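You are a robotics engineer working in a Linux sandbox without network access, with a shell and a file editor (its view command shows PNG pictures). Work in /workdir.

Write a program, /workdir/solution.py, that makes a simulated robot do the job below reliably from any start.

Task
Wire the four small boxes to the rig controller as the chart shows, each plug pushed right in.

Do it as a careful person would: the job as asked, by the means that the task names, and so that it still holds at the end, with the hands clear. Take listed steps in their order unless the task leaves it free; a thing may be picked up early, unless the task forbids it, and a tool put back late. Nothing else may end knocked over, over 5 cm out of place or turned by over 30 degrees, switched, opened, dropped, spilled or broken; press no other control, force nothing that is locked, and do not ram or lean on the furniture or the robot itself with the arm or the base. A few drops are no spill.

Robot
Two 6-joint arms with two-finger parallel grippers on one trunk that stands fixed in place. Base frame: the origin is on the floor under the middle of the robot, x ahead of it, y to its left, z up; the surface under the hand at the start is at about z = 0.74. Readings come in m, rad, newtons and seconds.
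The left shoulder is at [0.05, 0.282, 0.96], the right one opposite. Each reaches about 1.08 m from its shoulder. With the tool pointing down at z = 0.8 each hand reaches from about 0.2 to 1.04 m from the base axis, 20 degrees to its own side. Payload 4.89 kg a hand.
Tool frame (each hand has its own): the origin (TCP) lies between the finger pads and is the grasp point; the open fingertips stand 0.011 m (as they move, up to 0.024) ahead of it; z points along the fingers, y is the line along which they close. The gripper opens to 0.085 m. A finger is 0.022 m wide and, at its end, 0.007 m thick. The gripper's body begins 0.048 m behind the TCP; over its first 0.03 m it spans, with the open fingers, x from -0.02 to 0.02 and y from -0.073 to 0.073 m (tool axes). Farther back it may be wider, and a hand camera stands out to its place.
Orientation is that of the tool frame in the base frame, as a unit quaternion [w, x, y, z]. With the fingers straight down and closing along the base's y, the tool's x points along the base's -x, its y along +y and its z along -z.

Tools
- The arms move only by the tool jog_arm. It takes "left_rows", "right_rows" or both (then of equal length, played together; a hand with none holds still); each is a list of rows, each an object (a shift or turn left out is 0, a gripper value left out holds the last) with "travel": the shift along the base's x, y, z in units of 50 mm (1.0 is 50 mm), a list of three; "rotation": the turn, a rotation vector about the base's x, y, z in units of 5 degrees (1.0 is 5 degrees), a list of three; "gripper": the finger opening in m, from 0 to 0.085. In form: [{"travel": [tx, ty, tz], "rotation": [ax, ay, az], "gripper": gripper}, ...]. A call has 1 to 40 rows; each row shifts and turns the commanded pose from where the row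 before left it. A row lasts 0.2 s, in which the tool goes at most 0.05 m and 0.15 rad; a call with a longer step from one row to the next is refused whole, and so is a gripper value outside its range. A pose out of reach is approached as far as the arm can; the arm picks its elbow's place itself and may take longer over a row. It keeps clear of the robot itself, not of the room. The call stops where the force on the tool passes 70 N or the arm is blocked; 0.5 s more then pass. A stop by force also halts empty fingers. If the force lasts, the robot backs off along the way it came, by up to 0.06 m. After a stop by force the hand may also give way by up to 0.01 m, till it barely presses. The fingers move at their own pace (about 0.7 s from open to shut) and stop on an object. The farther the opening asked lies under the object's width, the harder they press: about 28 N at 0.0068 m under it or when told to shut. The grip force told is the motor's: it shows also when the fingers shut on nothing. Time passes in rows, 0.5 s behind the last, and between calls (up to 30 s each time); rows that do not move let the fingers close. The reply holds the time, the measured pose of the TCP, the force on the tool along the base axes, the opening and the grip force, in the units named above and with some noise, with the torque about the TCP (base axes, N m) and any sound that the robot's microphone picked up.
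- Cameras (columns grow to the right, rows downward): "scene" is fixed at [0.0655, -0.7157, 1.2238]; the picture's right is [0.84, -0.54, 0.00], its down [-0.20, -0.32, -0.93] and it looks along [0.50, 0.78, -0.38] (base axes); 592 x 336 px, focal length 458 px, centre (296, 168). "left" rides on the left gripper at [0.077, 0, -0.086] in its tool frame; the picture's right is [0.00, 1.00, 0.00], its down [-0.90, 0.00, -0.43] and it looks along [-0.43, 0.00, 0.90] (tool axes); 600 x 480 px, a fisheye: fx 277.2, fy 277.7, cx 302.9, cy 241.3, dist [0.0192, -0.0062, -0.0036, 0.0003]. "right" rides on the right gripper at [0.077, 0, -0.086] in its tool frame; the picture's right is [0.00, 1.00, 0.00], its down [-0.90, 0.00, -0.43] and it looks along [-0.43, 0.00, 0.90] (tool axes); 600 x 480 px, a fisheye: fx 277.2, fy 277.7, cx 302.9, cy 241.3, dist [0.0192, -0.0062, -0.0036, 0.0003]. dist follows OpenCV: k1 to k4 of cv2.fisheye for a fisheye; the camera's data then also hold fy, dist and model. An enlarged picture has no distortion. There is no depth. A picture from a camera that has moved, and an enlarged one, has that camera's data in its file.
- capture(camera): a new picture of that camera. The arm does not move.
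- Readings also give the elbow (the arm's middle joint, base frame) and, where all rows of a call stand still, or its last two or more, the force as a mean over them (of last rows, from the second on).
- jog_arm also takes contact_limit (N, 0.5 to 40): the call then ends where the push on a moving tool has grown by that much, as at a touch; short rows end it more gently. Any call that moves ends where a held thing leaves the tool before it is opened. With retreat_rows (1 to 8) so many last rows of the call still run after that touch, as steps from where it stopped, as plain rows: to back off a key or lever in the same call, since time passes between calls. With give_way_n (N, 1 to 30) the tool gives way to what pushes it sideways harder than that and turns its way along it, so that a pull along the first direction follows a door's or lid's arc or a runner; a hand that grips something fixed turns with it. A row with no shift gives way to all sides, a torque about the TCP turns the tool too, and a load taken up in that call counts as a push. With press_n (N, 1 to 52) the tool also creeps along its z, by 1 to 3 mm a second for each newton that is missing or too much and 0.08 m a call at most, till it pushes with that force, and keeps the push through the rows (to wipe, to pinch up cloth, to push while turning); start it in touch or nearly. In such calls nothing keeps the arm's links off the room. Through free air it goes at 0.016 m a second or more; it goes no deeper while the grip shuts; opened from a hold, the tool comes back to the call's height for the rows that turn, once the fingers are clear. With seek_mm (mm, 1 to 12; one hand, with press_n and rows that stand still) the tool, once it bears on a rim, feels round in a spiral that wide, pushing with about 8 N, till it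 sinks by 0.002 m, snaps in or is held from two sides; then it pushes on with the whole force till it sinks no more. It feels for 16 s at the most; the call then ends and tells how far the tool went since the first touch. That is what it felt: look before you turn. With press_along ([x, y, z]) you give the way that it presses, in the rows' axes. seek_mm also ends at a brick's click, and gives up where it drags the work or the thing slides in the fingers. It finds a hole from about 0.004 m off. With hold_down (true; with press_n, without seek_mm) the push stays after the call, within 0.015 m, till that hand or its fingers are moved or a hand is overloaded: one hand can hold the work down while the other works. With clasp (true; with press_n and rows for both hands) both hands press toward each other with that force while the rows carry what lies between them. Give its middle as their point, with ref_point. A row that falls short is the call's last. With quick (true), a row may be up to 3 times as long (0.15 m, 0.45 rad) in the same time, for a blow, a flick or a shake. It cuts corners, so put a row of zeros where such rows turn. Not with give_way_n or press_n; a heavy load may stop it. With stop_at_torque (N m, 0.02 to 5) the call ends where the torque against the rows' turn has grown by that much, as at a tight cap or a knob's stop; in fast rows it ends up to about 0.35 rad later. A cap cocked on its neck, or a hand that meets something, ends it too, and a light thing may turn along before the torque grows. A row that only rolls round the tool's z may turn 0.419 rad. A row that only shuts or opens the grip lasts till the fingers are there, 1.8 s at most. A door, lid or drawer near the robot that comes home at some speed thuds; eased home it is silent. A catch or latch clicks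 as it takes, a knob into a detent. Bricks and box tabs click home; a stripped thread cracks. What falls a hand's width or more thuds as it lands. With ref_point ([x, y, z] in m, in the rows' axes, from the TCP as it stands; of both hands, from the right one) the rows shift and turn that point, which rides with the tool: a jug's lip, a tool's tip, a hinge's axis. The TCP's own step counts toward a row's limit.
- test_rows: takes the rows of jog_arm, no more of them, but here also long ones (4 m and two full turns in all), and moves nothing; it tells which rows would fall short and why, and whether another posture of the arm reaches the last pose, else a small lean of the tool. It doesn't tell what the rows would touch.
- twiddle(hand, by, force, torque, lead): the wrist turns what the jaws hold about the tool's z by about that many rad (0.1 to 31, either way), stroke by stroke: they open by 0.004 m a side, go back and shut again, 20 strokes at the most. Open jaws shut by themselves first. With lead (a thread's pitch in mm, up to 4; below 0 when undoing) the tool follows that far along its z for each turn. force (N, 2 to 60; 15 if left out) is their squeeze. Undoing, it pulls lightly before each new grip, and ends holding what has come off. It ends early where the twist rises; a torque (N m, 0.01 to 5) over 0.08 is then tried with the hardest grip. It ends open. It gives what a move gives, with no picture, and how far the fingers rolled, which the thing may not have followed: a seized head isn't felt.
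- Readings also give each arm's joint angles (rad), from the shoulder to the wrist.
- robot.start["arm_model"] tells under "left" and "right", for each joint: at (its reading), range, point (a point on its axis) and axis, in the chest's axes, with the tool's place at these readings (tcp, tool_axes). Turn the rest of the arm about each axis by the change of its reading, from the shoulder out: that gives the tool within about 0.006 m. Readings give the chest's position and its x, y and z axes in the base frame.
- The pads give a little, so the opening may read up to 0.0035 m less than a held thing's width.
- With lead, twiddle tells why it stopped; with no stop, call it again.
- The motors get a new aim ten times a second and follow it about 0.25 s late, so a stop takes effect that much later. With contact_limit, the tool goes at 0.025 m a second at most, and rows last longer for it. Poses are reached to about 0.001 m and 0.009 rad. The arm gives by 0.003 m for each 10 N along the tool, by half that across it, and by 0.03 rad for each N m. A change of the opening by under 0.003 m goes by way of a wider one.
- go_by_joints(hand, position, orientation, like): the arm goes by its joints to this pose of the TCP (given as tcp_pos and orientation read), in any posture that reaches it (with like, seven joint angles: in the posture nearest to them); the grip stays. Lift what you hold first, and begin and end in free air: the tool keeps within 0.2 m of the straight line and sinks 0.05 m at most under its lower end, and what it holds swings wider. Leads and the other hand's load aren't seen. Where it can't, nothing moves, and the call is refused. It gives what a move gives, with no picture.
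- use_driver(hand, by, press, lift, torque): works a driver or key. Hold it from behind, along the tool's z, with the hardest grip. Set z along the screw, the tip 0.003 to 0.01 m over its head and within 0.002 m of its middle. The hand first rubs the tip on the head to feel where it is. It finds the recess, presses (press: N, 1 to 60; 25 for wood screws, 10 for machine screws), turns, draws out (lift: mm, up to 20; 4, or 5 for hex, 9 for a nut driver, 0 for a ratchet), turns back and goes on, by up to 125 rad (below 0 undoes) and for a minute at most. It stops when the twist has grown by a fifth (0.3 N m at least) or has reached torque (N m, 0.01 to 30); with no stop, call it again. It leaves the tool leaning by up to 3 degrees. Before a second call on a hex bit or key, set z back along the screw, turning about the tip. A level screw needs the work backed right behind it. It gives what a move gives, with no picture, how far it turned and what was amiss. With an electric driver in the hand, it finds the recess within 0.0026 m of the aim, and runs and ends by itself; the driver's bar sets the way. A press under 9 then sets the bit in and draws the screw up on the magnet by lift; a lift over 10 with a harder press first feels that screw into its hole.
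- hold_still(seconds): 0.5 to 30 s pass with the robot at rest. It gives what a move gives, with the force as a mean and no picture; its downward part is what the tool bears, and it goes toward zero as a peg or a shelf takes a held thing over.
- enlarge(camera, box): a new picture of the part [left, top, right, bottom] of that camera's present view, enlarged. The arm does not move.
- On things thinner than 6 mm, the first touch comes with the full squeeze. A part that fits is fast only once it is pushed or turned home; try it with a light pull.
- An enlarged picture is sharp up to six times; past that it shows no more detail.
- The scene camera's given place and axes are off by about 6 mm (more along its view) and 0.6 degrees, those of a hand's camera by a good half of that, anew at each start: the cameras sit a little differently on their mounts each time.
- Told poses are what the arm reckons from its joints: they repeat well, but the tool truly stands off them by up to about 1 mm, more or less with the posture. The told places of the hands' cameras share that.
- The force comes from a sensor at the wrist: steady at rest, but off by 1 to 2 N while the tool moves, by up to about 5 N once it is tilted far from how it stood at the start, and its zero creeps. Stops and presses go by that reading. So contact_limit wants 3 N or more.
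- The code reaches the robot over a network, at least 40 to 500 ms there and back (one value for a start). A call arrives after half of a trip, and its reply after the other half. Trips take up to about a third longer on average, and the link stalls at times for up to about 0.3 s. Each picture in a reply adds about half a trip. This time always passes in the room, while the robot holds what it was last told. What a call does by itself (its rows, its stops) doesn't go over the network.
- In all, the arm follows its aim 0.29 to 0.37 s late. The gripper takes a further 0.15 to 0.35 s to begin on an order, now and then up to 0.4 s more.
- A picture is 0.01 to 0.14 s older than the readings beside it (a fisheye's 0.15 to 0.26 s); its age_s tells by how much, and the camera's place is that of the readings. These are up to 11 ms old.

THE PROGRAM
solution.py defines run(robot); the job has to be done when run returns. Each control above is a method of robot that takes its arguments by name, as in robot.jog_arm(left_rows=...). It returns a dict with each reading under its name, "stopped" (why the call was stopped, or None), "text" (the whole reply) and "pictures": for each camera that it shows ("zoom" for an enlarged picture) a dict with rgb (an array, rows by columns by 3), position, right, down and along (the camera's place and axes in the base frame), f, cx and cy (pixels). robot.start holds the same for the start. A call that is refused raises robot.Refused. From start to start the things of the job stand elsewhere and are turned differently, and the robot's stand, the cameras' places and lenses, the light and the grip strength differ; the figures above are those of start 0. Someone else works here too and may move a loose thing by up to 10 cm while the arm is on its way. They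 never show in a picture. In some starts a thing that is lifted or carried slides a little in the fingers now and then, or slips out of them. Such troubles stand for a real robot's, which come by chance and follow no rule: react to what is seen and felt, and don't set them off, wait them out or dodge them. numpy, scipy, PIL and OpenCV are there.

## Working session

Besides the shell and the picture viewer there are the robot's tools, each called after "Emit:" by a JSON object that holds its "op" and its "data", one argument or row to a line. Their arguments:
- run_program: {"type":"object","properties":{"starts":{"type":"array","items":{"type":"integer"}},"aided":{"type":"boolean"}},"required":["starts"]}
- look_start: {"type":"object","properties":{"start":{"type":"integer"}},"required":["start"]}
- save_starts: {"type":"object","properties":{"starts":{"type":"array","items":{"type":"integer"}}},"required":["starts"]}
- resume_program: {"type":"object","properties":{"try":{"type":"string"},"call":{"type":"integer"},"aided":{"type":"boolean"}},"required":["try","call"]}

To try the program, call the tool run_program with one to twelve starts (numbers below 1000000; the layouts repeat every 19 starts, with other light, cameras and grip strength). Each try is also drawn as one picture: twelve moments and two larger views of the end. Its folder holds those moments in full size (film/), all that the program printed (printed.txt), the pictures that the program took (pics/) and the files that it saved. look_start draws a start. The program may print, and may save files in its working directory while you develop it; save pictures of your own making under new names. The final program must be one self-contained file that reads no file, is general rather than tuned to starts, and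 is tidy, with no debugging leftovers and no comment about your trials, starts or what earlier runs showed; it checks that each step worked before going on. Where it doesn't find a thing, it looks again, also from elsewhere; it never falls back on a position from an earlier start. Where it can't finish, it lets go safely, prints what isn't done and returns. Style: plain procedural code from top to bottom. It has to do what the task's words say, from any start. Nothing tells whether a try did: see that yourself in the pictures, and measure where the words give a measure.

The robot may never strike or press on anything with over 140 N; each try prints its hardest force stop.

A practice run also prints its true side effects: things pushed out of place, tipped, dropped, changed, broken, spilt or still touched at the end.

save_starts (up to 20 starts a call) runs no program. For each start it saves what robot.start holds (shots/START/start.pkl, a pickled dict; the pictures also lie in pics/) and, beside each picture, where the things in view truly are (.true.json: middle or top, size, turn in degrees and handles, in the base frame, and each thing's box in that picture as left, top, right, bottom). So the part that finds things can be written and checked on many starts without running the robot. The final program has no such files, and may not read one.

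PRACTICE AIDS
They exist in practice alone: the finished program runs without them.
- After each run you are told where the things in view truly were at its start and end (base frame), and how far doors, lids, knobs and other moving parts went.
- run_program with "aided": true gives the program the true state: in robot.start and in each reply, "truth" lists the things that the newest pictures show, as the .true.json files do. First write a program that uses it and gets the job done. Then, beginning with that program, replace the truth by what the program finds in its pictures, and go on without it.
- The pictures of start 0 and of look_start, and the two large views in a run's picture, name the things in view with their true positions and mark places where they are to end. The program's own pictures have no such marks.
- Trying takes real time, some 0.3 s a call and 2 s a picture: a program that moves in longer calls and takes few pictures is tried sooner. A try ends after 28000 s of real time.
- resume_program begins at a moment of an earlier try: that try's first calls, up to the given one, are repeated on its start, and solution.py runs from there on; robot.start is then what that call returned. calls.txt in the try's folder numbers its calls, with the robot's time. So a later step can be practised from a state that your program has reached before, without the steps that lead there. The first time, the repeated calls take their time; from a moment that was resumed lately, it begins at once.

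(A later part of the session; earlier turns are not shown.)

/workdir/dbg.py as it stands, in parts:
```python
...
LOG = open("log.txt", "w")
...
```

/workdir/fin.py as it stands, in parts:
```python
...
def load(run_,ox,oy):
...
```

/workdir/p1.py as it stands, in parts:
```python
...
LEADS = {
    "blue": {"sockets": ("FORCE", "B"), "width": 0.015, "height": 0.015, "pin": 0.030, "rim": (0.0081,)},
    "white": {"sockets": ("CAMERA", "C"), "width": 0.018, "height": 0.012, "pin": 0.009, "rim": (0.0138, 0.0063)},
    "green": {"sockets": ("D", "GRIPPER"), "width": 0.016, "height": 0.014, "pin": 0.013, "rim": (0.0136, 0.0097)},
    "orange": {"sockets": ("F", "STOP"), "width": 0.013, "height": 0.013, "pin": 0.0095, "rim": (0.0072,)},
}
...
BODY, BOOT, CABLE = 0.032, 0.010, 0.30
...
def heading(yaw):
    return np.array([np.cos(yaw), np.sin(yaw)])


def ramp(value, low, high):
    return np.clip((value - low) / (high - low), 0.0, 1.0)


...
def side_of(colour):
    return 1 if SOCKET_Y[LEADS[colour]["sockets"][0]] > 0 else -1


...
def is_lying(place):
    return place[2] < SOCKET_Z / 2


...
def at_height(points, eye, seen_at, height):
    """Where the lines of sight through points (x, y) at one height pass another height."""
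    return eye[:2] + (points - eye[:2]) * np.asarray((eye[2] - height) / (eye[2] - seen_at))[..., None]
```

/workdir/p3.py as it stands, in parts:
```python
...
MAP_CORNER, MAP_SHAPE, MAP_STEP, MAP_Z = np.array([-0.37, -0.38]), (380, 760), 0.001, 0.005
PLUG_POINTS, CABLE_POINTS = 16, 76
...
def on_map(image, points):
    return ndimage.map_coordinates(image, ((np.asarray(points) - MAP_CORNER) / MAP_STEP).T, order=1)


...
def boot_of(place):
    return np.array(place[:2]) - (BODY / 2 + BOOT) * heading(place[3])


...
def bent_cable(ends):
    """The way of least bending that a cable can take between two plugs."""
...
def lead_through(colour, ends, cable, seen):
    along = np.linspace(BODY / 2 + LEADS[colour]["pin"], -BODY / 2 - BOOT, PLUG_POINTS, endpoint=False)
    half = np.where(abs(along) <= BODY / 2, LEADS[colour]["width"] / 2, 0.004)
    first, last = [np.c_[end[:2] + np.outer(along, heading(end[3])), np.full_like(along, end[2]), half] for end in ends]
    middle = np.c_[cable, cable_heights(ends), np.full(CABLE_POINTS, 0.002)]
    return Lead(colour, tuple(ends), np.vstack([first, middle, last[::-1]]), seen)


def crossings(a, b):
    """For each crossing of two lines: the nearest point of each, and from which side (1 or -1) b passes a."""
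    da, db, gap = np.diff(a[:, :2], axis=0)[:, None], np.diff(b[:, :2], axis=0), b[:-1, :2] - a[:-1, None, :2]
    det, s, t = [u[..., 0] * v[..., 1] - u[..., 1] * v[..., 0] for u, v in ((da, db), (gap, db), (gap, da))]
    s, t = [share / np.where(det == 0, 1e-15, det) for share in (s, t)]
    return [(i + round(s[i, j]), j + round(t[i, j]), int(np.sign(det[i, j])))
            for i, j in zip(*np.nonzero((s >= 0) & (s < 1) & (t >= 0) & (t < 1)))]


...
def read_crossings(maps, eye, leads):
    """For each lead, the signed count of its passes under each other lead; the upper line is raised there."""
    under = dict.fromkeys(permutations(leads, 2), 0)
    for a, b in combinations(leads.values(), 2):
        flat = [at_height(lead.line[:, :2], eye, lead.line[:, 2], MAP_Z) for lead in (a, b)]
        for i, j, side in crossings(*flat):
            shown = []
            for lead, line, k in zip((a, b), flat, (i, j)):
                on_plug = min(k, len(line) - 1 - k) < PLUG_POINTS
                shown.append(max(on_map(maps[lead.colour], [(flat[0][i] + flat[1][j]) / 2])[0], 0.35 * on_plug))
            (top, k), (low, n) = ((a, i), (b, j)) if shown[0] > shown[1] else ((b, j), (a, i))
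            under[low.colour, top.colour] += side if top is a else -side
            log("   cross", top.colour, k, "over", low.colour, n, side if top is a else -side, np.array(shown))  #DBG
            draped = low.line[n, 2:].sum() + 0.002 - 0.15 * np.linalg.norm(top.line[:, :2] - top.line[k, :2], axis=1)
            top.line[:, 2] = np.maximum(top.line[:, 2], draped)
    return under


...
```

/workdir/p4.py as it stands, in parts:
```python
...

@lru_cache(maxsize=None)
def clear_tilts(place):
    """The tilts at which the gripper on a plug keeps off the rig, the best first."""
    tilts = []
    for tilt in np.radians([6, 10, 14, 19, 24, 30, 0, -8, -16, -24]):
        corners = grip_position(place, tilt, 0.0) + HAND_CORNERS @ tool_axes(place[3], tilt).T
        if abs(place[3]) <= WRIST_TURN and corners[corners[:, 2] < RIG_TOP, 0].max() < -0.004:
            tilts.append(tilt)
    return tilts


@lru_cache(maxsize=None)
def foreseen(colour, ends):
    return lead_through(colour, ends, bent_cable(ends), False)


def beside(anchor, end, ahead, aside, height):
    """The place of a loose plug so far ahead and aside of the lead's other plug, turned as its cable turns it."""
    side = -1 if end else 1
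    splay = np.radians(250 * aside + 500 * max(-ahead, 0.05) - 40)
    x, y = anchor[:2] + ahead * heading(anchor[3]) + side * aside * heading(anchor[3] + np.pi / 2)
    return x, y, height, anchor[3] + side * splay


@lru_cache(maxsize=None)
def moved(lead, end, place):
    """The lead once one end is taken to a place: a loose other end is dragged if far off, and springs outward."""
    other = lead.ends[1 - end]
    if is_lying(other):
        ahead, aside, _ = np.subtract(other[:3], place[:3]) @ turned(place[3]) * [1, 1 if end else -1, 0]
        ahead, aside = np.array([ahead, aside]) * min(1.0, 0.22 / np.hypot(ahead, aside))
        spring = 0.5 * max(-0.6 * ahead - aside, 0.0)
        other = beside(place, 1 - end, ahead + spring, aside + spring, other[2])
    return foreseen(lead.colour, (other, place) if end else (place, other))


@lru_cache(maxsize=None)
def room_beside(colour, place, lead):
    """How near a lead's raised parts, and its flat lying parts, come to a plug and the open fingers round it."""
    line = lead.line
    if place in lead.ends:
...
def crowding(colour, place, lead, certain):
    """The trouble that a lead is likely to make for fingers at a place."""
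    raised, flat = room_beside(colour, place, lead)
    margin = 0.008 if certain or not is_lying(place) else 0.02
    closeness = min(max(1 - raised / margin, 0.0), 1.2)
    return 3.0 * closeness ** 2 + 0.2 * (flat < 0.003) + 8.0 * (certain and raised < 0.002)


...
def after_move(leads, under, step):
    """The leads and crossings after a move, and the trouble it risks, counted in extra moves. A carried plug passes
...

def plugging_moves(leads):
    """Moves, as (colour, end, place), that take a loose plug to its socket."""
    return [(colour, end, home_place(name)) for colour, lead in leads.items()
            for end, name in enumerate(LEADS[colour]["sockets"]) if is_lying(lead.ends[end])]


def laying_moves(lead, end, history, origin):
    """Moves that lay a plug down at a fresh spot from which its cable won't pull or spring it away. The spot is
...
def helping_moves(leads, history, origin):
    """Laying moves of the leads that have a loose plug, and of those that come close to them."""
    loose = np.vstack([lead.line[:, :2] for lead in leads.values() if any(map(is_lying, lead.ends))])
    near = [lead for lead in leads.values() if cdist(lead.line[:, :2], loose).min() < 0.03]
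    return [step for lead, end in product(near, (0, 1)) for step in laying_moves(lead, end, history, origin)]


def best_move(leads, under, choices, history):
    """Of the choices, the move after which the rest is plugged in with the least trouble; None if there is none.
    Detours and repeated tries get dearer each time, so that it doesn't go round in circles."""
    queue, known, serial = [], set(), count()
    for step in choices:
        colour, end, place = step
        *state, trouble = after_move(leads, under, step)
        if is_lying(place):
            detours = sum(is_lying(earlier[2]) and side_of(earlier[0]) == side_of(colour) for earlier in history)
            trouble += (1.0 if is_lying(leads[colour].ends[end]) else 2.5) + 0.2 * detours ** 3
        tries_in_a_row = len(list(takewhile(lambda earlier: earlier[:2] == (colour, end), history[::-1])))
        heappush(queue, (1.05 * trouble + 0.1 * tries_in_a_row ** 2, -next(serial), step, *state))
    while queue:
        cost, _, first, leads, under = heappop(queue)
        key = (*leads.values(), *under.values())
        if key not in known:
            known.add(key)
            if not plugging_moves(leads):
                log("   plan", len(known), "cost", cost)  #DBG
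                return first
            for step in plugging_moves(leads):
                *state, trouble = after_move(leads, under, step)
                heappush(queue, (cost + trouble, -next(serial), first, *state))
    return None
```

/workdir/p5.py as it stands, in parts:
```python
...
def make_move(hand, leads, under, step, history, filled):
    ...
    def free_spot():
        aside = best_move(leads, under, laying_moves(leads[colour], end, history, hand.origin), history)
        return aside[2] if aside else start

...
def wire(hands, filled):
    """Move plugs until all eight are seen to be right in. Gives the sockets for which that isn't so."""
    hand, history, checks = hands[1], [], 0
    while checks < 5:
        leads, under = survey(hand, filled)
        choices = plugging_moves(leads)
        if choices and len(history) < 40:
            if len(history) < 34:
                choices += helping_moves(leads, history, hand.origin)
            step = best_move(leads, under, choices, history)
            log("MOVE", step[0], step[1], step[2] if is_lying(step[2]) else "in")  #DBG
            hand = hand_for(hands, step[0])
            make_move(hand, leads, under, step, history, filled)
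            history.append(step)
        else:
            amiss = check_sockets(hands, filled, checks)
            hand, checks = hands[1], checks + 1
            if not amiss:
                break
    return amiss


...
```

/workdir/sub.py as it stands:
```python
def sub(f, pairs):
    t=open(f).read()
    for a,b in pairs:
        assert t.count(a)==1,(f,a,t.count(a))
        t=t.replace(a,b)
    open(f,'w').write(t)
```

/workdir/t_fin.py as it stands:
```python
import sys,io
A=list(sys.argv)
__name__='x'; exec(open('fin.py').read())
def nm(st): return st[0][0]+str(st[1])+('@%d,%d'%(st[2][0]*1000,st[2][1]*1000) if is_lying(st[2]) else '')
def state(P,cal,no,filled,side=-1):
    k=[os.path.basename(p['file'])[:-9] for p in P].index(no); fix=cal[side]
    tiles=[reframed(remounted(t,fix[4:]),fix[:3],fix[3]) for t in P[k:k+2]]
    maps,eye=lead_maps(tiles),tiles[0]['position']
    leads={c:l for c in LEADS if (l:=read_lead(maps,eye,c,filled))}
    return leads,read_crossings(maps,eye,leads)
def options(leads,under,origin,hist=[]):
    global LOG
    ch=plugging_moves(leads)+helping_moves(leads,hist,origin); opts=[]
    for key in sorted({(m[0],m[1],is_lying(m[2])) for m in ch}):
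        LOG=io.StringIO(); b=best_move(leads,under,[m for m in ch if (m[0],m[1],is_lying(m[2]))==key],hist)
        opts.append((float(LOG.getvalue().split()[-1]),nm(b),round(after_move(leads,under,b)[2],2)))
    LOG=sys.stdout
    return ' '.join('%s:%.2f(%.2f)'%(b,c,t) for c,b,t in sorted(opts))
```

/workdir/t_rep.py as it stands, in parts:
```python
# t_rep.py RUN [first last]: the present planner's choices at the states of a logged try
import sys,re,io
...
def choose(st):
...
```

View /workdir/v/m.jpg

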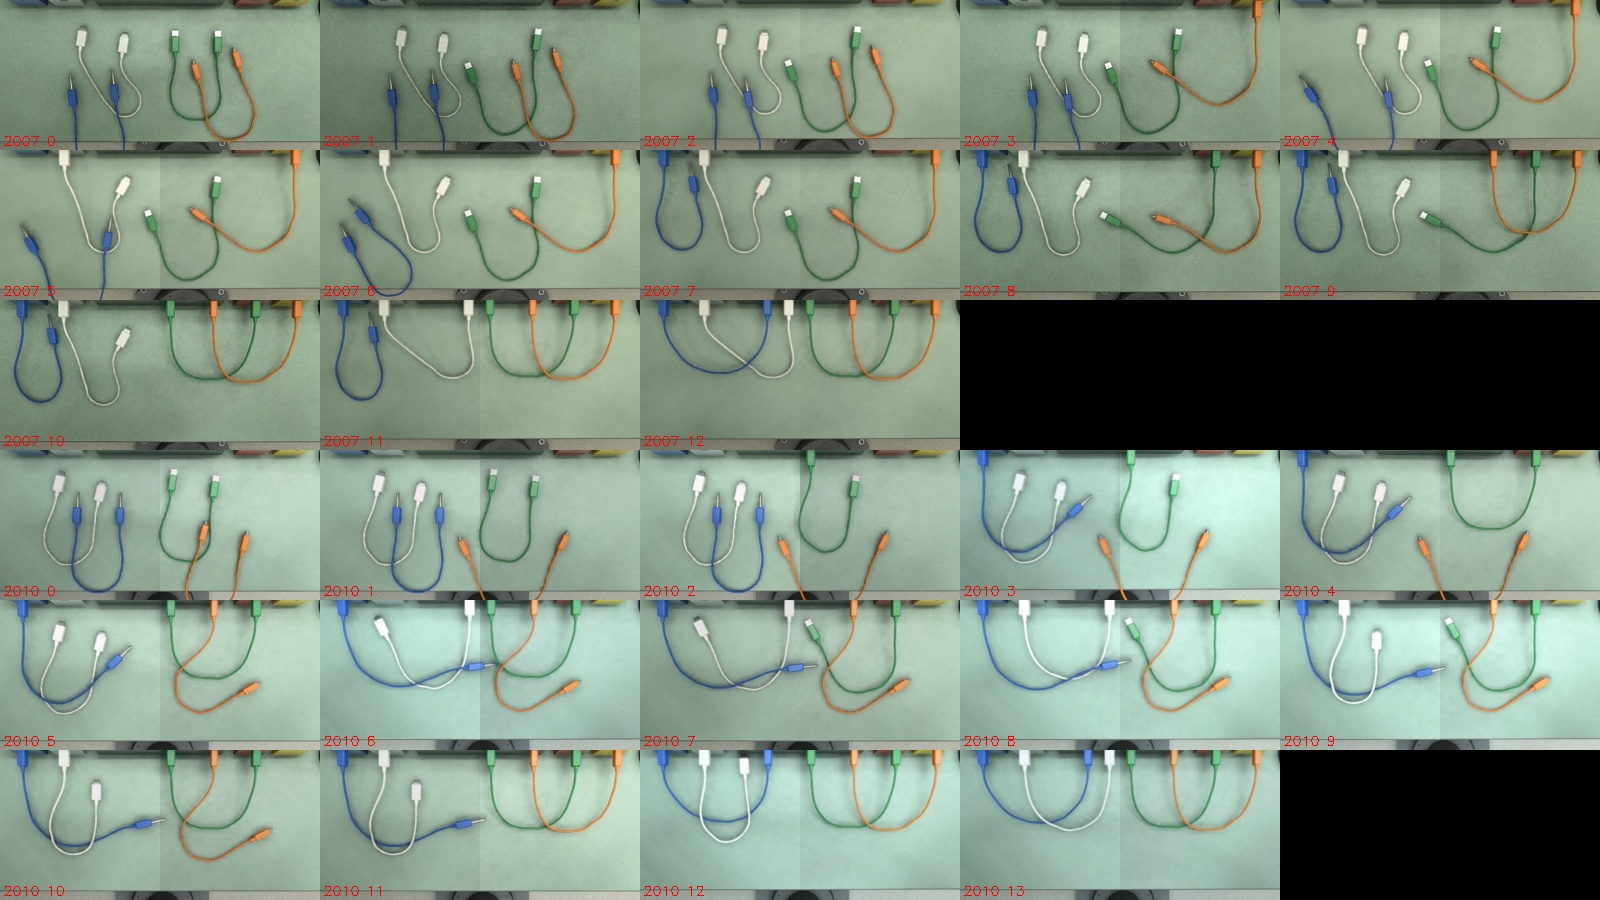

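```bash
cd /workdir && cat t_plan.py && ls runs | sed 's/_start.*//' | sort | uniq -c | tr '\n' ' ' && grep -n "DBG" p3.py p4.py
```

```text
import os,pickle,time,sys
src=''.join(open(p).read() for p in ('p1.py','dbg.py','p2.py','p3.py','p4.py'))
ALL=pickle.load(open('all.pkl','rb'))
os.chdir('v'); exec(src); LOG=sys.stdout
def torig(pic,rig):
    M=turned(rig[3]); o=rig[:3]-[0,0,0.04]
    return dict(pic,position=(pic['position']-o)@M,axes=M.T@np.array([pic['right'],pic['down'],pic['along']]).T)
for s,E in ALL.items():
  for h in ('left','right'):
    t=time.time()
    rig=E[h]['rig']; tiles=[torig(p,rig) for p in E[h]['top']][::-1]
    maps=lead_maps(tiles); eye=tiles[0]['position']
    leads={c:l for c in LEADS if (l:=read_lead(maps,eye,c,set()))}
    draw(SimpleNamespace(reply={'t':f'start {s} ({s%19})'}),tiles,maps,leads)
    if len(leads)<4 or h=='right': continue
    under=read_crossings(maps,eye,leads); t1=time.time(); out=''
    ol=log; log=lambda *a,**k: costs.append(round(float(a[-1]),1)); costs=[]; hist=[]
    for n in range(14):
        if not plugging_moves(leads): break
        ch=plugging_moves(leads)+[m for l in leads.values() for e in (0,1) for m in laying_moves(l,e,hist,rig)]
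        st=best_move(leads,under,ch,hist); hist.append(st)
        leads,under,tr=after_move(leads,under,st)
        out+=f" {leads[st[0]].colour[0]}{st[1]}"+(f"@{st[2][0]:.2f},{st[2][1]:.2f}" if is_lying(st[2]) else '')+(f"({tr:.1f})" if tr>0.05 else '')
    log=ol
    print('   ==>',out,costs,round(t1-t,1),round(time.time()-t1,1))
      1 002       1 003       1 004      12 005       2 006      12 007       8 008      12 009       1 010       1 011      12 012       2 013      12 014      12 015       1 016       1 017       1 018       1 019      12 020       1 021      12 022      12 023 p3.py:77:        log("      match", colour, cells[cell], best[cell], quiet=best[cell] > 0.7)  #DBG
p3.py:158:            log("      socket", name, shown.max(), quiet=shown.max() > 0.85)  #DBG
p3.py:188:            log("   cross", top.colour, k, "over", low.colour, n, side if top is a else -side, np.array(shown))  #DBG
p3.py:202:        draw(hand, tiles, maps, leads)  #DBG
p4.py:152:                log("   plan", len(known), "cost", cost)  #DBG
```

```bash
cd /workdir && cat > bench.py <<'E'
# bench.py TAG lo hi [p3 p4]: planner in its own model, with noise, on random layouts
import sys,os,io,time,pickle
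A=sys.argv; P3,P4=(A[4],A[5]) if len(A)>5 else ('p3.py','p4.py')
src=''.join(open('/workdir/'+p).read() for p in ('p1.py','dbg.py','p2.py',P3,P4))
os.chdir('/workdir/v'); exec(src); os.chdir('/workdir'); LOG=io.StringIO()
def nm(st): return st[0][0]+str(st[1])+('@%d,%d'%(st[2][0]*1000,st[2][1]*1000) if is_lying(st[2]) else '')
YR={'blue':(0.11,0.26),'white':(-0.03,0.17),'green':(-0.13,0.04),'orange':(-0.26,-0.07)}
def as_seen(c,ends): return lead_through(c,ends,bent_cable(ends),True)
def layout(rng):
    while True:
        leads={}
        for c in LEADS:
            yaw=rng.uniform(-0.62,0.62); m=np.array([rng.uniform(-0.17,-0.075),rng.uniform(*YR[c])])
            leads[c]=as_seen(c,tuple((*(m+s*0.042*heading(yaw+np.pi/2)),LEADS[c]['height']/2,yaw) for s in (1,-1)))
        pl=lambda l:np.vstack([l.line[:PLUG_POINTS,:2],l.line[-PLUG_POINTS:,:2]])
        if all(cdist(pl(a),pl(b)).min()>0.03 for a,b in combinations(leads.values(),2)) and max(l.line[:,0].max() for l in leads.values())<-0.012: break
    order=list(rng.permutation(list(LEADS))); tup='tuple' in src.split('def read_crossings')[1].split('def survey')[0] or '= dict.fromkeys(permutations(leads, 2), ())' in src
    under=dict.fromkeys(permutations(leads,2),() if tup else 0)
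    for low,top in combinations(order,2):
        s=tuple(x[2] for x in crossings(leads[top].line,leads[low].line)); under[low,top]=s if tup else sum(s)
    return leads,under
def play(leads,under,rng,O):
    hist=[];out='';worst=0;tot=0;tm=0
    val=lambda v: sum(v) if isinstance(v,tuple) else v
    while plugging_moves(leads) and len(hist)<24:
        t=time.time(); st=choose(leads,under,hist,O); tm=max(tm,time.time()-t); hist.append(st)
        new,_,tr=after_move(leads,under,st)
        ends=list(new[st[0]].ends)
        for e in (0,1):
            if is_lying(ends[e]):
                s=0.3 if e==st[1] else 1.0
                ends[e]=(min(ends[e][0]+s*rng.normal()*0.006,-0.035),ends[e][1]+s*rng.normal()*0.006,ends[e][2],ends[e][3]+s*rng.normal()*0.12)
        real=as_seen(st[0],tuple(ends)); global moved; keep=moved; moved=lambda *a:real
        leads,under,_=after_move(leads,under,st); moved=keep
        out+=' '+nm(st)+(f'({tr:.1f})' if tr>0.25 else ''); worst=max(worst,tr); tot+=tr
    knot=sum(bool(val(under[a,b]) and val(under[b,a])) for a,b in combinations(leads,2))
    for f in (foreseen,moved,room_beside,clear_tilts)+tuple(globals()[n] for n in ('winding','meetings','drag_risk','laying_spots') if n in globals()): getattr(f,'cache_clear',lambda:0)()
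    return len(hist),worst,tot,knot,tm,out
if 'def next_move' in src: choose=next_move
else: choose=lambda leads,under,hist,O: best_move(leads,under,plugging_moves(leads)+helping_moves(leads,hist,O),hist)
if __name__=='__main__':
    R={}
    for s in range(int(A[2]),int(A[3])):
        rng=np.random.default_rng(s); leads,under=layout(rng); O=np.array([0.4722+0.05*rng.integers(4),-0.035+0.05*rng.integers(4),0.74])
        R[s]=play(leads,under,rng,O); print(s,'n%d worst%.1f tot%.1f knot%d t%.0f%s'%R[s],flush=True)
    a=np.array([r[:5] for r in R.values()]); print('MEAN moves %.2f  worst>2.5: %d worst>7: %d knots %d  >14 moves %d  time mean %.1f max %.0f'%(a[:,0].mean(),(a[:,1]>2.5).sum(),(a[:,1]>7).sum(),(a[:,3]>0).sum(),(a[:,0]>14).sum(),a[:,4].mean(),a[:,4].max()))
E
(OMP_NUM_THREADS=1 python bench.py old 0 30 old/p3_b.py old/p4_b.py > v/old0.txt & OMP_NUM_THREADS=1 python bench.py old 30 60 old/p3_b.py old/p4_b.py > v/old1.txt; wait); cat v/old0.txt v/old1.txt | awk '$2!="n8"' | cut -c1-170
```

```text
1 n9 worst0.1 tot0.2 knot0 t3 w1@-183,-87 o1 o0 g0 g1 b1 b0 w0 w1
3 n9 worst0.2 tot0.2 knot0 t4 g1@-197,-105 o1 o0 g1 g0 b1 b0 w0 w1
6 n9 worst0.0 tot0.0 knot0 t2 b1@-158,256 o1 o0 w1 w0 g0 g1 b1 b0
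7 n9 worst0.1 tot0.2 knot0 t3 w1@-150,55 g1 g0 o0 o1 b0 w0 b1 w1
8 n9 worst0.0 tot0.0 knot0 t1 o0@-159,-193 g0 g1 o0 o1 w1 b1 b0 w0
9 n10 worst0.3 tot0.4 knot0 t3 g0@-186,-8 w0@-62,-2 b1 w0 w1 g0 g1 o0 b0 o1(0.3)
10 n9 worst0.0 tot0.0 knot0 t4 b1@-147,208 g1 g0 o0 o1 w1 w0 b1 b0
11 n9 worst0.0 tot0.0 knot0 t1 b1@-140,214 o0 o1 g1 g0 w1 w0 b1 b0
12 n9 worst0.0 tot0.0 knot0 t4 b1@-170,229 g1 g0 o0 o1 w1 w0 b1 b0
13 n9 worst0.3 tot0.4 knot0 t2 w0@-179,172 o0 g0 o1 b0 w1 b1 g1 w0(0.3)
15 n9 worst0.2 tot0.2 knot0 t3 w0@-153,99 o0 b0 g1 w0 g0 w1 o1 b1
16 n11 worst0.4 tot0.5 knot0 t4 w0@-181,-5 g0@-195,46(0.4) o0@-189,-149 b1 b0 w0 w1 g0 g1 o0 o1
17 n10 worst0.1 tot0.1 knot0 t4 w1@-193,-95 g0 w1 b1 b0@-156,190 o0 o1 g1 w0 b0
21 n10 worst0.3 tot0.7 knot0 t2 g0@-71,-4 o0@-150,-194 b1 b0(0.3) w0 g1 g0 o0 o1 w1(0.3)
22 n9 worst0.6 tot1.0 knot0 t2 g1@-191,-118 o0 o1 g1 g0 w0 b1 w1 b0(0.6)
23 n10 worst0.9 tot2.2 knot0 t5 b1@-196,117(0.3) o1@-133,-231(0.5) b0 w0 w1 b1(0.3) g0(0.9) o0 g1 o1
24 n9 worst0.0 tot0.0 knot0 t2 b1@-116,229 b0 o1 o0 g1 g0 w0 w1 b1
25 n9 worst0.0 tot0.0 knot0 t2 b1@-170,192 o1 o0 g1 g0 w1 w0 b1 b0
26 n9 worst0.2 tot0.4 knot0 t4 w0@-187,124 o1 o0 w1 b1 b0 w0 g1 g0
27 n10 worst0.2 tot0.2 knot0 t4 g0@-189,6 b1@-74,107 w1 b0 w0 g0 g1 o0 o1 b1
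28 n9 worst0.3 tot0.9 knot0 t3 o0@-197,-117(0.3) b1 b0 g0 o1 g1 w0 w1(0.3) o0(0.3)
29 n10 worst0.1 tot0.1 knot0 t4 o1@-139,-216 b0 w0@-198,181 g0 b1 w0 o0 g1 o1 w1
MEAN moves 9.00  worst>2.5: 0 worst>7: 0 knots 0  >14 moves 0  time mean 2.4 max 5
30 n9 worst0.2 tot0.3 knot0 t3 o0@-55,-58 g1 o0 o1 g0 b1 w1 w0 b0
31 n9 worst0.3 tot0.3 knot0 t2 b1@-83,228 o1 o0 g1 w0 g0(0.3) w1 b1 b0
34 n9 worst0.1 tot0.1 knot0 t4 g1@-185,-101 w0 o1 o0 b1 w1 g1 g0 b0
35 n11 worst0.2 tot0.7 knot0 t5 w0@-183,250 b0@-174,176 g0@-130,-15 w0 g1 o0 g0 o1 b0 w1 b1
37 n10 worst0.8 tot0.9 knot0 t4 g0@-182,-21(0.8) w0@-78,102 w1 b1 w0 g1 o1 o0 g0 b0
38 n9 worst0.4 tot0.4 knot0 t4 o0@-179,-47(0.4) b1 b0 w0 g1 w1 g0 o0 o1
40 n9 worst0.1 tot0.2 knot0 t5 w0@-179,97 b0 b1 o1 o0 w1 g0 w0 g1
41 n9 worst0.0 tot0.0 knot0 t1 o0@-116,-221 b1 w0 w1 g0 g1 o0 o1 b0
42 n9 worst0.0 tot0.0 knot0 t2 w1 w0@-55,130 o1 g0 g1 o0 b1 b0 w0
43 n9 worst0.3 tot0.7 knot0 t3 g0@-97,7 b0 b1 g1 o0 w0 g0 o1 w1(0.3)
46 n9 worst0.3 tot0.6 knot0 t2 o1 o0(0.3) g1 w0@-185,110 g0 b0 b1 w1 w0(0.3)
48 n10 worst0.7 tot0.7 knot0 t3 b1@-181,1 o0@-87,-230 w1 g1 o0 o1 g0 w0(0.7) b1 b0
49 n9 worst0.0 tot0.0 knot0 t3 w0@-53,-14 g1 b1 w0 w1 g0 o0 o1 b0
51 n9 worst0.0 tot0.0 knot0 t3 w0@-52,126 g1 g0 o0 o1 w1 b1 b0 w0
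52 n9 worst1.0 tot1.4 knot0 t4 w1@-177,-63(1.0) o1 o0 g0 g1 b1 b0 w0 w1(0.4)
53 n10 worst0.1 tot0.2 knot0 t3 o1@-149,-246 w0@-72,148 w1 b1 b0 w0 g0 o0 g1 o1
55 n9 worst0.3 tot0.4 knot0 t3 b0@-97,267 o1 g0 g1 o0 w0 b1 b0 w1(0.3)
57 n9 worst0.0 tot0.0 knot0 t3 b1@-134,229 o1 g1 g0 o0 w1 w0 b1 b0
58 n13 worst10.1 tot12.3 knot0 t4 b1@-189,195(0.5) g0 w1 b1 w1@-50,119 g1 w1 b1@-88,73 o0 o1 b1(1.6) w0(10.1) b0
59 n10 worst0.3 tot0.3 knot0 t5 w0@-150,50 o0@-67,-234 b0 b1 w0 w1 g1 o0 o1 g0(0.3)
MEAN moves 9.00  worst>2.5: 1 worst>7: 1 knots 0  >14 moves 0  time mean 2.4 max 5
```

```bash
cd /workdir && python - <<'E'
from sub import sub
sub('p3.py',[
('''def crossings(a, b):
''','''def without_pins(lead):
    """A lead's line between the fronts of its plugs: a cable across a bare pin slips off, so it doesn't count."""
    pin = LEADS[lead.colour]["pin"]
    points = int(PLUG_POINTS * pin / (pin + BODY + BOOT)) + 2
    return lead.line[points:-points]


def crossings(a, b):
'''),
('''    """For each lead, the signed count of its passes under each other lead; the upper line is raised there."""
    under = dict.fromkeys(permutations(leads, 2), 0)
    for a, b in combinations(leads.values(), 2):
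        flat = [at_height(lead.line[:, :2], eye, lead.line[:, 2], MAP_Z) for lead in (a, b)]
        for i, j, side in crossings(*flat):
            shown = []
            for lead, line, k in zip((a, b), flat, (i, j)):
                on_plug = min(k, len(line) - 1 - k) < PLUG_POINTS
                shown.append(max(on_map(maps[lead.colour], [(flat[0][i] + flat[1][j]) / 2])[0], 0.35 * on_plug))
            (top, k), (low, n) = ((a, i), (b, j)) if shown[0] > shown[1] else ((b, j), (a, i))
            under[low.colour, top.colour] += side if top is a else -side
''','''    """For each lead, the sides (1 or -1) from which it passes under each other lead; the upper one is raised there."""
    under = dict.fromkeys(permutations(leads, 2), ())
    for a, b in combinations(leads.values(), 2):
        lines = {lead: without_pins(lead) for lead in (a, b)}
        flat = [at_height(line[:, :2], eye, line[:, 2], MAP_Z) for line in lines.values()]
        for i, j, side in crossings(*flat):
            shown = []
            for lead, k in ((a, i), (b, j)):
                on_plug = lines[lead][k, 3] > 0.003
                shown.append(max(on_map(maps[lead.colour], [(flat[0][i] + flat[1][j]) / 2])[0], 0.35 * on_plug))
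            (top, k), (low, n) = ((a, i), (b, j)) if shown[0] > shown[1] else ((b, j), (a, i))
            under[low.colour, top.colour] += (side if top is a else -side,)
'''),
('''            draped = low.line[n, 2:].sum() + 0.002 - 0.15 * np.linalg.norm(top.line[:, :2] - top.line[k, :2], axis=1)
            top.line[:, 2] = np.maximum(top.line[:, 2], draped)
''','''            away = np.linalg.norm(top.line[:, :2] - lines[top][k, :2], axis=1)
            top.line[:, 2] = np.maximum(top.line[:, 2], lines[low][n, 2:].sum() + 0.002 - 0.15 * away)
''')])
s=open('p4.py').read()
a=s.index('@lru_cache(maxsize=None)\ndef winding'); b=s.index('def plugging_moves')
s=s[:a]+'''@lru_cache(maxsize=None)
def meetings(a, b):
    """For each crossing of two leads: how many points along the first it is, and from which side the second passes."""
    coarse = [np.vstack([line[:-1:3], line[-1]]) for line in map(without_pins, (a, b))]
    return [(min(3 * i, len(without_pins(a)) - 1), side) for i, _, side in crossings(*coarse)]


@lru_cache(maxsize=None)
def dragging(lead, end, new, other):
    """The trouble of moving a lead under a loose one, which is taken along if it lies over the boot or over a part
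    that travels far."""
    if cdist([boot_of(lead.ends[end])], other.line[:, :2]).min() < 0.025:
        return 1.5
    ways = np.linalg.norm(without_pins(new) - without_pins(lead), axis=1)
    return 0.1 + 1.4 * ramp(max((ways[i] for i, _ in meetings(lead, other)), default=0.0), 0.04, 0.14)


def after_move(leads, under, step):
    """The leads and crossings after a move, and the trouble it risks, counted in extra moves. A carried plug passes
    over all else, so its lead stays under what it was under. Leads that each pass under the other are knotted."""
    colour, end, place = step
    lead, under = leads[colour], dict(under)
    start, new = lead.ends[end], moved(lead, end, place)
    trouble = 3.0 * (not clear_tilts(start)) + 0.3 * (abs(start[3]) > 1.2) + crowding(colour, start, lead, lead.seen)
    for other in leads.values():
        if other is not lead:
            trouble += crowding(colour, start, other, lead.seen and other.seen)
            trouble += crowding(colour, place, other, other.seen) + (room_beside(colour, place, other)[1] < 0.003)
            beneath, above = under[colour, other.colour], tuple(side for _, side in meetings(new, other))
            if beneath and not under[other.colour, colour] and any(map(is_lying, other.ends)):
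                trouble += dragging(lead, end, new, other)
            if beneath and (above or sum(beneath)):
                turns = sum(above) + sum(beneath)
                above = (np.sign(turns),) * abs(turns)
            else:
                beneath = ()
            if beneath and above:
                trouble += 1.5 if any(map(is_lying, new.ends + other.ends)) else 8.0
            under[colour, other.colour], under[other.colour, colour] = beneath, above
    return {**leads, colour: new}, under, trouble


'''+s[b:]
a=s.index('def best_move'); b=s.index('    while queue:')
s=s[:a]+'''def detour_cost(colour, history):
    """What laying a plug down counts. It gets dearer each time on a side, so that plans don't go round in circles."""
    return 1.0 + 0.2 * sum(is_lying(step[2]) and side_of(step[0]) == side_of(colour) for step in history) ** 3


def best_move(leads, under, choices, history, origin):
    """Of the choices, the move after which the rest is plugged in with the least trouble; None if there is none.
    After plugging one end in, the plan may lay the other aside. Repeated tries get dearer."""
    queue, known, serial = [], set(), count()
    for step in choices:
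        colour, end, place = step
        *state, trouble = after_move(leads, under, step)
        if is_lying(place):
            trouble += detour_cost(colour, history) + 1.5 * (not is_lying(leads[colour].ends[end]))
        tries_in_a_row = len(list(takewhile(lambda earlier: earlier[:2] == (colour, end), history[::-1])))
        cost = 1.05 * trouble + 0.1 * tries_in_a_row ** 2
        heappush(queue, (cost, -next(serial), step, *state))
        if not is_lying(place) and is_lying(leads[colour].ends[1 - end]):
            for aside in laying_moves(state[0][colour], 1 - end, history, origin):
                *later, trouble = after_move(*state, aside)
                heappush(queue, (cost + 1.05 * (trouble + detour_cost(colour, history)), -next(serial), step, *later))
'''+s[b:]
open('p4.py','w').write(s)
sub('p5.py',[('''        aside = best_move(leads, under, laying_moves(leads[colour], end, history, hand.origin), history)
''','''        aside = best_move(leads, under, laying_moves(leads[colour], end, history, hand.origin), history, hand.origin)
'''),('best_move(leads, under, choices, history)','best_move(leads, under, choices, history, hand.origin)')])
sub('bench.py',[("else: choose=lambda leads,under,hist,O: best_move(leads,under,plugging_moves(leads)+helping_moves(leads,hist,O),hist)","else: choose=lambda leads,under,hist,O: best_move(leads,under,plugging_moves(leads)+helping_moves(leads,hist,O),hist,*[O][:'detour_cost' in src])"),
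("crossings(leads[top].line,leads[low].line)","crossings(*[without_pins(l) if tup else l.line for l in (leads[top],leads[low])])"),("'drag_risk'","'dragging'")])
sub('t_fin.py',[("==key],hist)","==key],hist,origin)")])
sub('t_rep.py',[("==key],hist)","==key],hist,origin)")])
E
python - <<'E'
import sys; sys.argv=['x']
exec(open('t_fin.py').read())
LOG=io.StringIO()
P,cal=load('runs/023_start2019',0.4722,0.065)
O=np.array([0.4722,0.065,0.74])
for no,f in (('080',[]),('101',[]),('120',[]),('218',['B','STOP','F']),('245',['B','STOP','F','CAMERA'])):
    LOG=io.StringIO(); leads,under=state(P,cal,no,set(f))
    print(no,{k:v for k,v in under.items() if v}); print(options(leads,under,O))
E
(OMP_NUM_THREADS=1 python bench.py new 0 30 > v/new0.txt & OMP_NUM_THREADS=1 python bench.py new 30 60 > v/new1.txt; wait); cat v/new0.txt v/new1.txt | awk '$2!="n8" && $2!="n9" || $3!~/worst0/' | cut -c1-170
```

```text
080 {('white', 'green'): (1,)}
g1@-157,-79:5.18(1.20) g0@-173,54:5.96(0.00) g1:6.26(0.00) w1@-137,-82:11.36(0.45) o0@-198,-189:15.40(0.00) g0:16.73(0.00) w0@-99,118:16.98(0.10) o1:17.52(0.00) b0:18.40(0.00) b1:18.40(0.00) o0:18.67(0.00) o1@-154,-219:19.08(0.00) b1@-82,233:19.30(0.00) b0@-89,273:19.45(0.00) w0:23.21(3.00) w1:24.13(1.83)
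101 {('white', 'green'): (1,)}
g1@-150,-32:2.59(0.00) g1:5.76(0.00) g0@-173,54:6.03(0.20) w0@-59,98:6.33(0.22) w1@-157,-48:8.31(0.70) w1:9.20(0.15) b0:13.23(0.00) b1@-82,233:13.23(0.00) o0@-198,-189:13.69(0.00) b1:15.67(0.00) o1:15.80(0.00) o1@-84,-267:16.48(0.00) b0@-108,234:16.72(0.00) g0:16.79(0.20) o0:16.98(0.00) w0:21.78(3.00)
120 {('white', 'green'): (1, -1)}
b0:1.54(0.00) b1:1.54(0.00) o0:1.54(0.00) o1:1.54(0.00) w0@-59,118:2.09(0.34) w1@-75,-35:2.50(0.10) o0@-198,-189:2.56(0.00) b1@-82,233:2.58(0.00) b0@-87,273:2.59(0.00) o1@-190,-245:2.59(0.00) g1@-138,-26:2.69(0.00) g0@-196,-5:4.06(1.40) g1:5.76(0.00) w0:5.92(1.50) w1:7.82(2.10) g0:18.39(0.20)
218 {('white', 'green'): (1, -1)}
b0:1.57(0.00) w0:1.65(1.50) w0@-99,120:2.49(0.22) b0@-75,250:2.62(0.00) g1@-172,-42:2.85(0.00) w1@-77,-153:3.55(2.30) b1@-75,193:4.20(0.00) g0@-198,-7:4.56(1.40) w1:10.19(2.81) g1:12.66(0.00) g0:17.49(0.20)
245 {('blue', 'white'): (1,), ('white', 'green'): (1, -1)}
w1@-56,107:2.71(0.92) g1:16.20(12.89) w0@-64,22:17.24(0.72) g1@-199,19:18.02(12.89) w1:18.41(1.60) b0:18.54(0.20) b0@-115,230:19.49(0.10) o0@-156,-145:20.96(0.00) o1@-56,-270:21.07(0.00) g0@-191,72:31.65(25.43) g0:36.15(24.76) b1@-97,189:39.56(14.00)
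9 n10 worst0.3 tot0.4 knot0 t2 g0@-127,-17 w0@-146,51 b1 b0 w0 g1 w1 g0 o0 o1(0.3)
16 n18 worst13.8 tot32.5 knot1 t3 g1 b1 g1@-60,-135 g1 b0 w0 g1@-60,-58 o1 g1 w0@-54,10 o0(1.5) w0(1.5) g1@-88,-181(1.5) g1(1.5) w0@-57,94(2.1) w0(2.3) w1(13.8) g0(8.0)
17 n11 worst0.1 tot0.1 knot0 t5 w1@-193,-95 b1@-73,111 g0 o0@-85,-128 g1 w1 b0 w0 o0 o1 b1
21 n10 worst0.3 tot0.7 knot0 t4 g0@-81,12 o0@-150,-194 b1 b0(0.3) w0 g0 g1 o0 o1 w1(0.3)
23 n10 worst1.0 tot1.7 knot0 t7 b1@-196,117(0.3) g0@-163,-108(1.0) o1 o0 g0 g1 b0 w1 w0 b1(0.3)
27 n10 worst0.1 tot0.1 knot0 t3 w1@-183,-142 g1 g0 w1 b1@-74,107 o0 o1 b0 w0 b1
28 n9 worst1.8 tot2.4 knot0 t5 o0@-197,-117(1.8) b1 b0 g0 o1 g1 w0 w1(0.3) o0(0.3)
29 n11 worst0.0 tot0.0 knot0 t4 o0@-69,-219 w1 b1@-154,171 w0@-55,130 o1 g0 g1 o0 b1 b0 w0
MEAN moves 9.37  worst>2.5: 1 worst>7: 1 knots 1  >14 moves 1  time mean 3.1 max 8
30 n10 worst0.9 tot1.1 knot0 t5 w1@-191,119 o0@-55,-58 b1 b0 w0 w1 g1(0.9) o1 o0 g0
34 n9 worst1.5 tot1.5 knot0 t8 g1@-185,-101 b0 w0 o0 o1 g1 b1(1.5) w1 g0
35 n9 worst1.0 tot1.2 knot0 t7 g1@-185,-141 o1 g0 o0 g1 w1(1.0) w0 b0 b1
36 n10 worst0.1 tot0.1 knot0 t5 w0@-137,48 o1@-108,-253 b1 b0 g1 w0 w1 g0 o0 o1
37 n10 worst0.5 tot1.5 knot0 t6 o1@-187,-149(0.5) b1@-85,44 g1 o0(0.5) w0 b0 b1 w1 g0(0.4) o1
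38 n11 worst0.6 tot0.6 knot0 t5 o0@-192,-5 b1 b0 g1(0.6) g0 o0 o1 w0 g0@-156,-47 w1 g0
48 n10 worst0.2 tot0.3 knot0 t5 o0@-87,-230 b1 b0@-76,110 g0 g1 o0 o1 w0 b0 w1
52 n9 worst1.0 tot1.4 knot0 t6 w1@-177,-63(1.0) o1 o0 g0 g1 b1 b0 w0 w1(0.4)
53 n11 worst0.0 tot0.0 knot0 t5 o1@-130,-267 w0@-72,148 o0@-172,-200 g1 g0 o0 o1 w1 b1 b0 w0
56 n8 worst1.1 tot2.0 knot0 t3 w1(0.6) g0 o0(1.1) o1 g1 w0 b1 b0(0.3)
58 n10 worst0.8 tot1.0 knot0 t4 b1@-198,177(0.8) b1@-187,189 g1 g0 o0 o1 w0 w1 b1 b0
59 n10 worst0.3 tot0.3 knot0 t6 w0@-150,50 o0@-67,-234 b0 b1 w0 w1 g1 g0(0.3) o0 o1
MEAN moves 9.00  worst>2.5: 0 worst>7: 0 knots 0  >14 moves 0  time mean 3.3 max 8
```

```bash
cd /workdir && cat > proto.py <<'E'
# prototype: best-first search with layings at any depth, guided by pairwise plug-only values
def pair_move(lead, end, place, other, beneath, over):
    l, u, t = after_move({lead.colour: lead, other.colour: other}, {(lead.colour, other.colour): beneath, (other.colour, lead.colour): over}, (lead.colour, end, place))
    own = after_move({lead.colour: lead}, {}, (lead.colour, end, place))[2]
    return l[lead.colour], u[lead.colour, other.colour], u[other.colour, lead.colour], t - own * 0.0 - own
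@lru_cache(maxsize=None)
def pair_value(a, b, ab, ba):
    costs = []
    for colour, end, place in plugging_moves({a.colour: a}):
        new, x, y, t = pair_move(a, end, place, b, ab, ba); costs.append(t + pair_value(new, b, x, y))
    for colour, end, place in plugging_moves({b.colour: b}):
        new, y, x, t = pair_move(b, end, place, a, ba, ab); costs.append(t + pair_value(a, new, x, y))
    return min(costs, default=0.0)
def plan(leads, under, history, origin, limit=40, cap=2.5):
    queue, known, serial, n = [(0, 0, 0.0, (), leads, under)], set(), count(1), 0
    while queue:
        f, _, g, steps, leads, under = heappop(queue)
        key = (*leads.values(), *under.values())
        if key in known: continue
        known.add(key)
        if not plugging_moves(leads): return g, steps, n
        moves = plugging_moves(leads)
        if f - g > 0.9 and n < limit or not steps:
            n += 1
            moves += [m for m in helping_moves(leads, history, origin) if not steps or is_lying(leads[m[0]].ends[m[1]])]
        for step in moves:
            l, u, t = after_move(leads, under, step)
            c = t + is_lying(step[2]) * (1.0 + 1.5 * (not is_lying(leads[step[0]].ends[step[1]])))
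            h = sum(min(pair_value(l[a], l[b], u[a, b], u[b, a]), cap) for a, b in combinations(l, 2))
            heappush(queue, (g + c + h, -next(serial), g + c, steps + ((step, t),), l, u))
def show(r): return '%.2f n%d '%(r[0], r[2]) + ' '.join(nm(s) + ('(%.1f)' % t if t > 0.05 else '') for s, t in r[1])
E
python - <<'E'
import sys; sys.argv=['x']
exec(open('t_fin.py').read()); exec(open('proto.py').read())
LOG=io.StringIO()
P,cal=load('runs/023_start2019',0.4722,0.065)
O=np.array([0.4722,0.065,0.74])
for no,f in (('080',[]),('101',[]),('245',['B','STOP','F','CAMERA'])):
    LOG=io.StringIO(); leads,under=state(P,cal,no,set(f))
    for limit,cap in ((1,9),(10,2.5),(40,2.5),(40,5)):
        t=time.time(); print(no,limit,cap,show(plan(leads,under,[],O,limit,cap)),'%.0fs'%(time.time()-t),flush=True)
E
```

```text
080 1 9 5.07 n1 g1@-157,-79(1.2) b1 b0 w0(2.2) o1 o0 g1 w1(0.7) g0 3s
080 10 2.5 5.07 n10 g1@-157,-79(1.2) b1 b0 w0(2.2) o1 o0 g1 w1(0.7) g0 2s
080 40 2.5 2.67 n18 o0@-155,-202 g0@-173,54 b1 b0 w0(0.1) g1 w1 g0(0.5) o0 o1 1s
080 40 5 5.07 n40 g1@-157,-79(1.2) b1 b0 w0(2.2) o1 o0 g1 w1(0.7) g0 4s
101 1 9 2.54 n1 g1@-150,-32 b1 b0 w0(1.5) w1 g0 o1 o0 g1 3s
101 10 2.5 2.54 n10 g1@-150,-32 b1 b0 w0(1.5) w1 g0 o1 o0 g1 1s
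101 40 2.5 2.54 n40 g1@-150,-32 b1 b0 w0(1.5) w1 g0 o1 o0 g1 3s
101 40 5 2.54 n40 g1@-150,-32 b1 b0 w0(1.5) w1 g0 o1 o0 g1 1s
245 1 9 2.62 n1 w1@-56,107(0.9) g1(0.5) g0 w1(0.1) b0 1s
245 10 2.5 2.62 n1 w1@-56,107(0.9) g1(0.5) g0 w1(0.1) b0 0s
245 40 2.5 2.62 n1 w1@-56,107(0.9) g1(0.5) g0 w1(0.1) b0 0s
245 40 5 2.62 n1 w1@-56,107(0.9) g1(0.5) g0 w1(0.1) b0 0s
```

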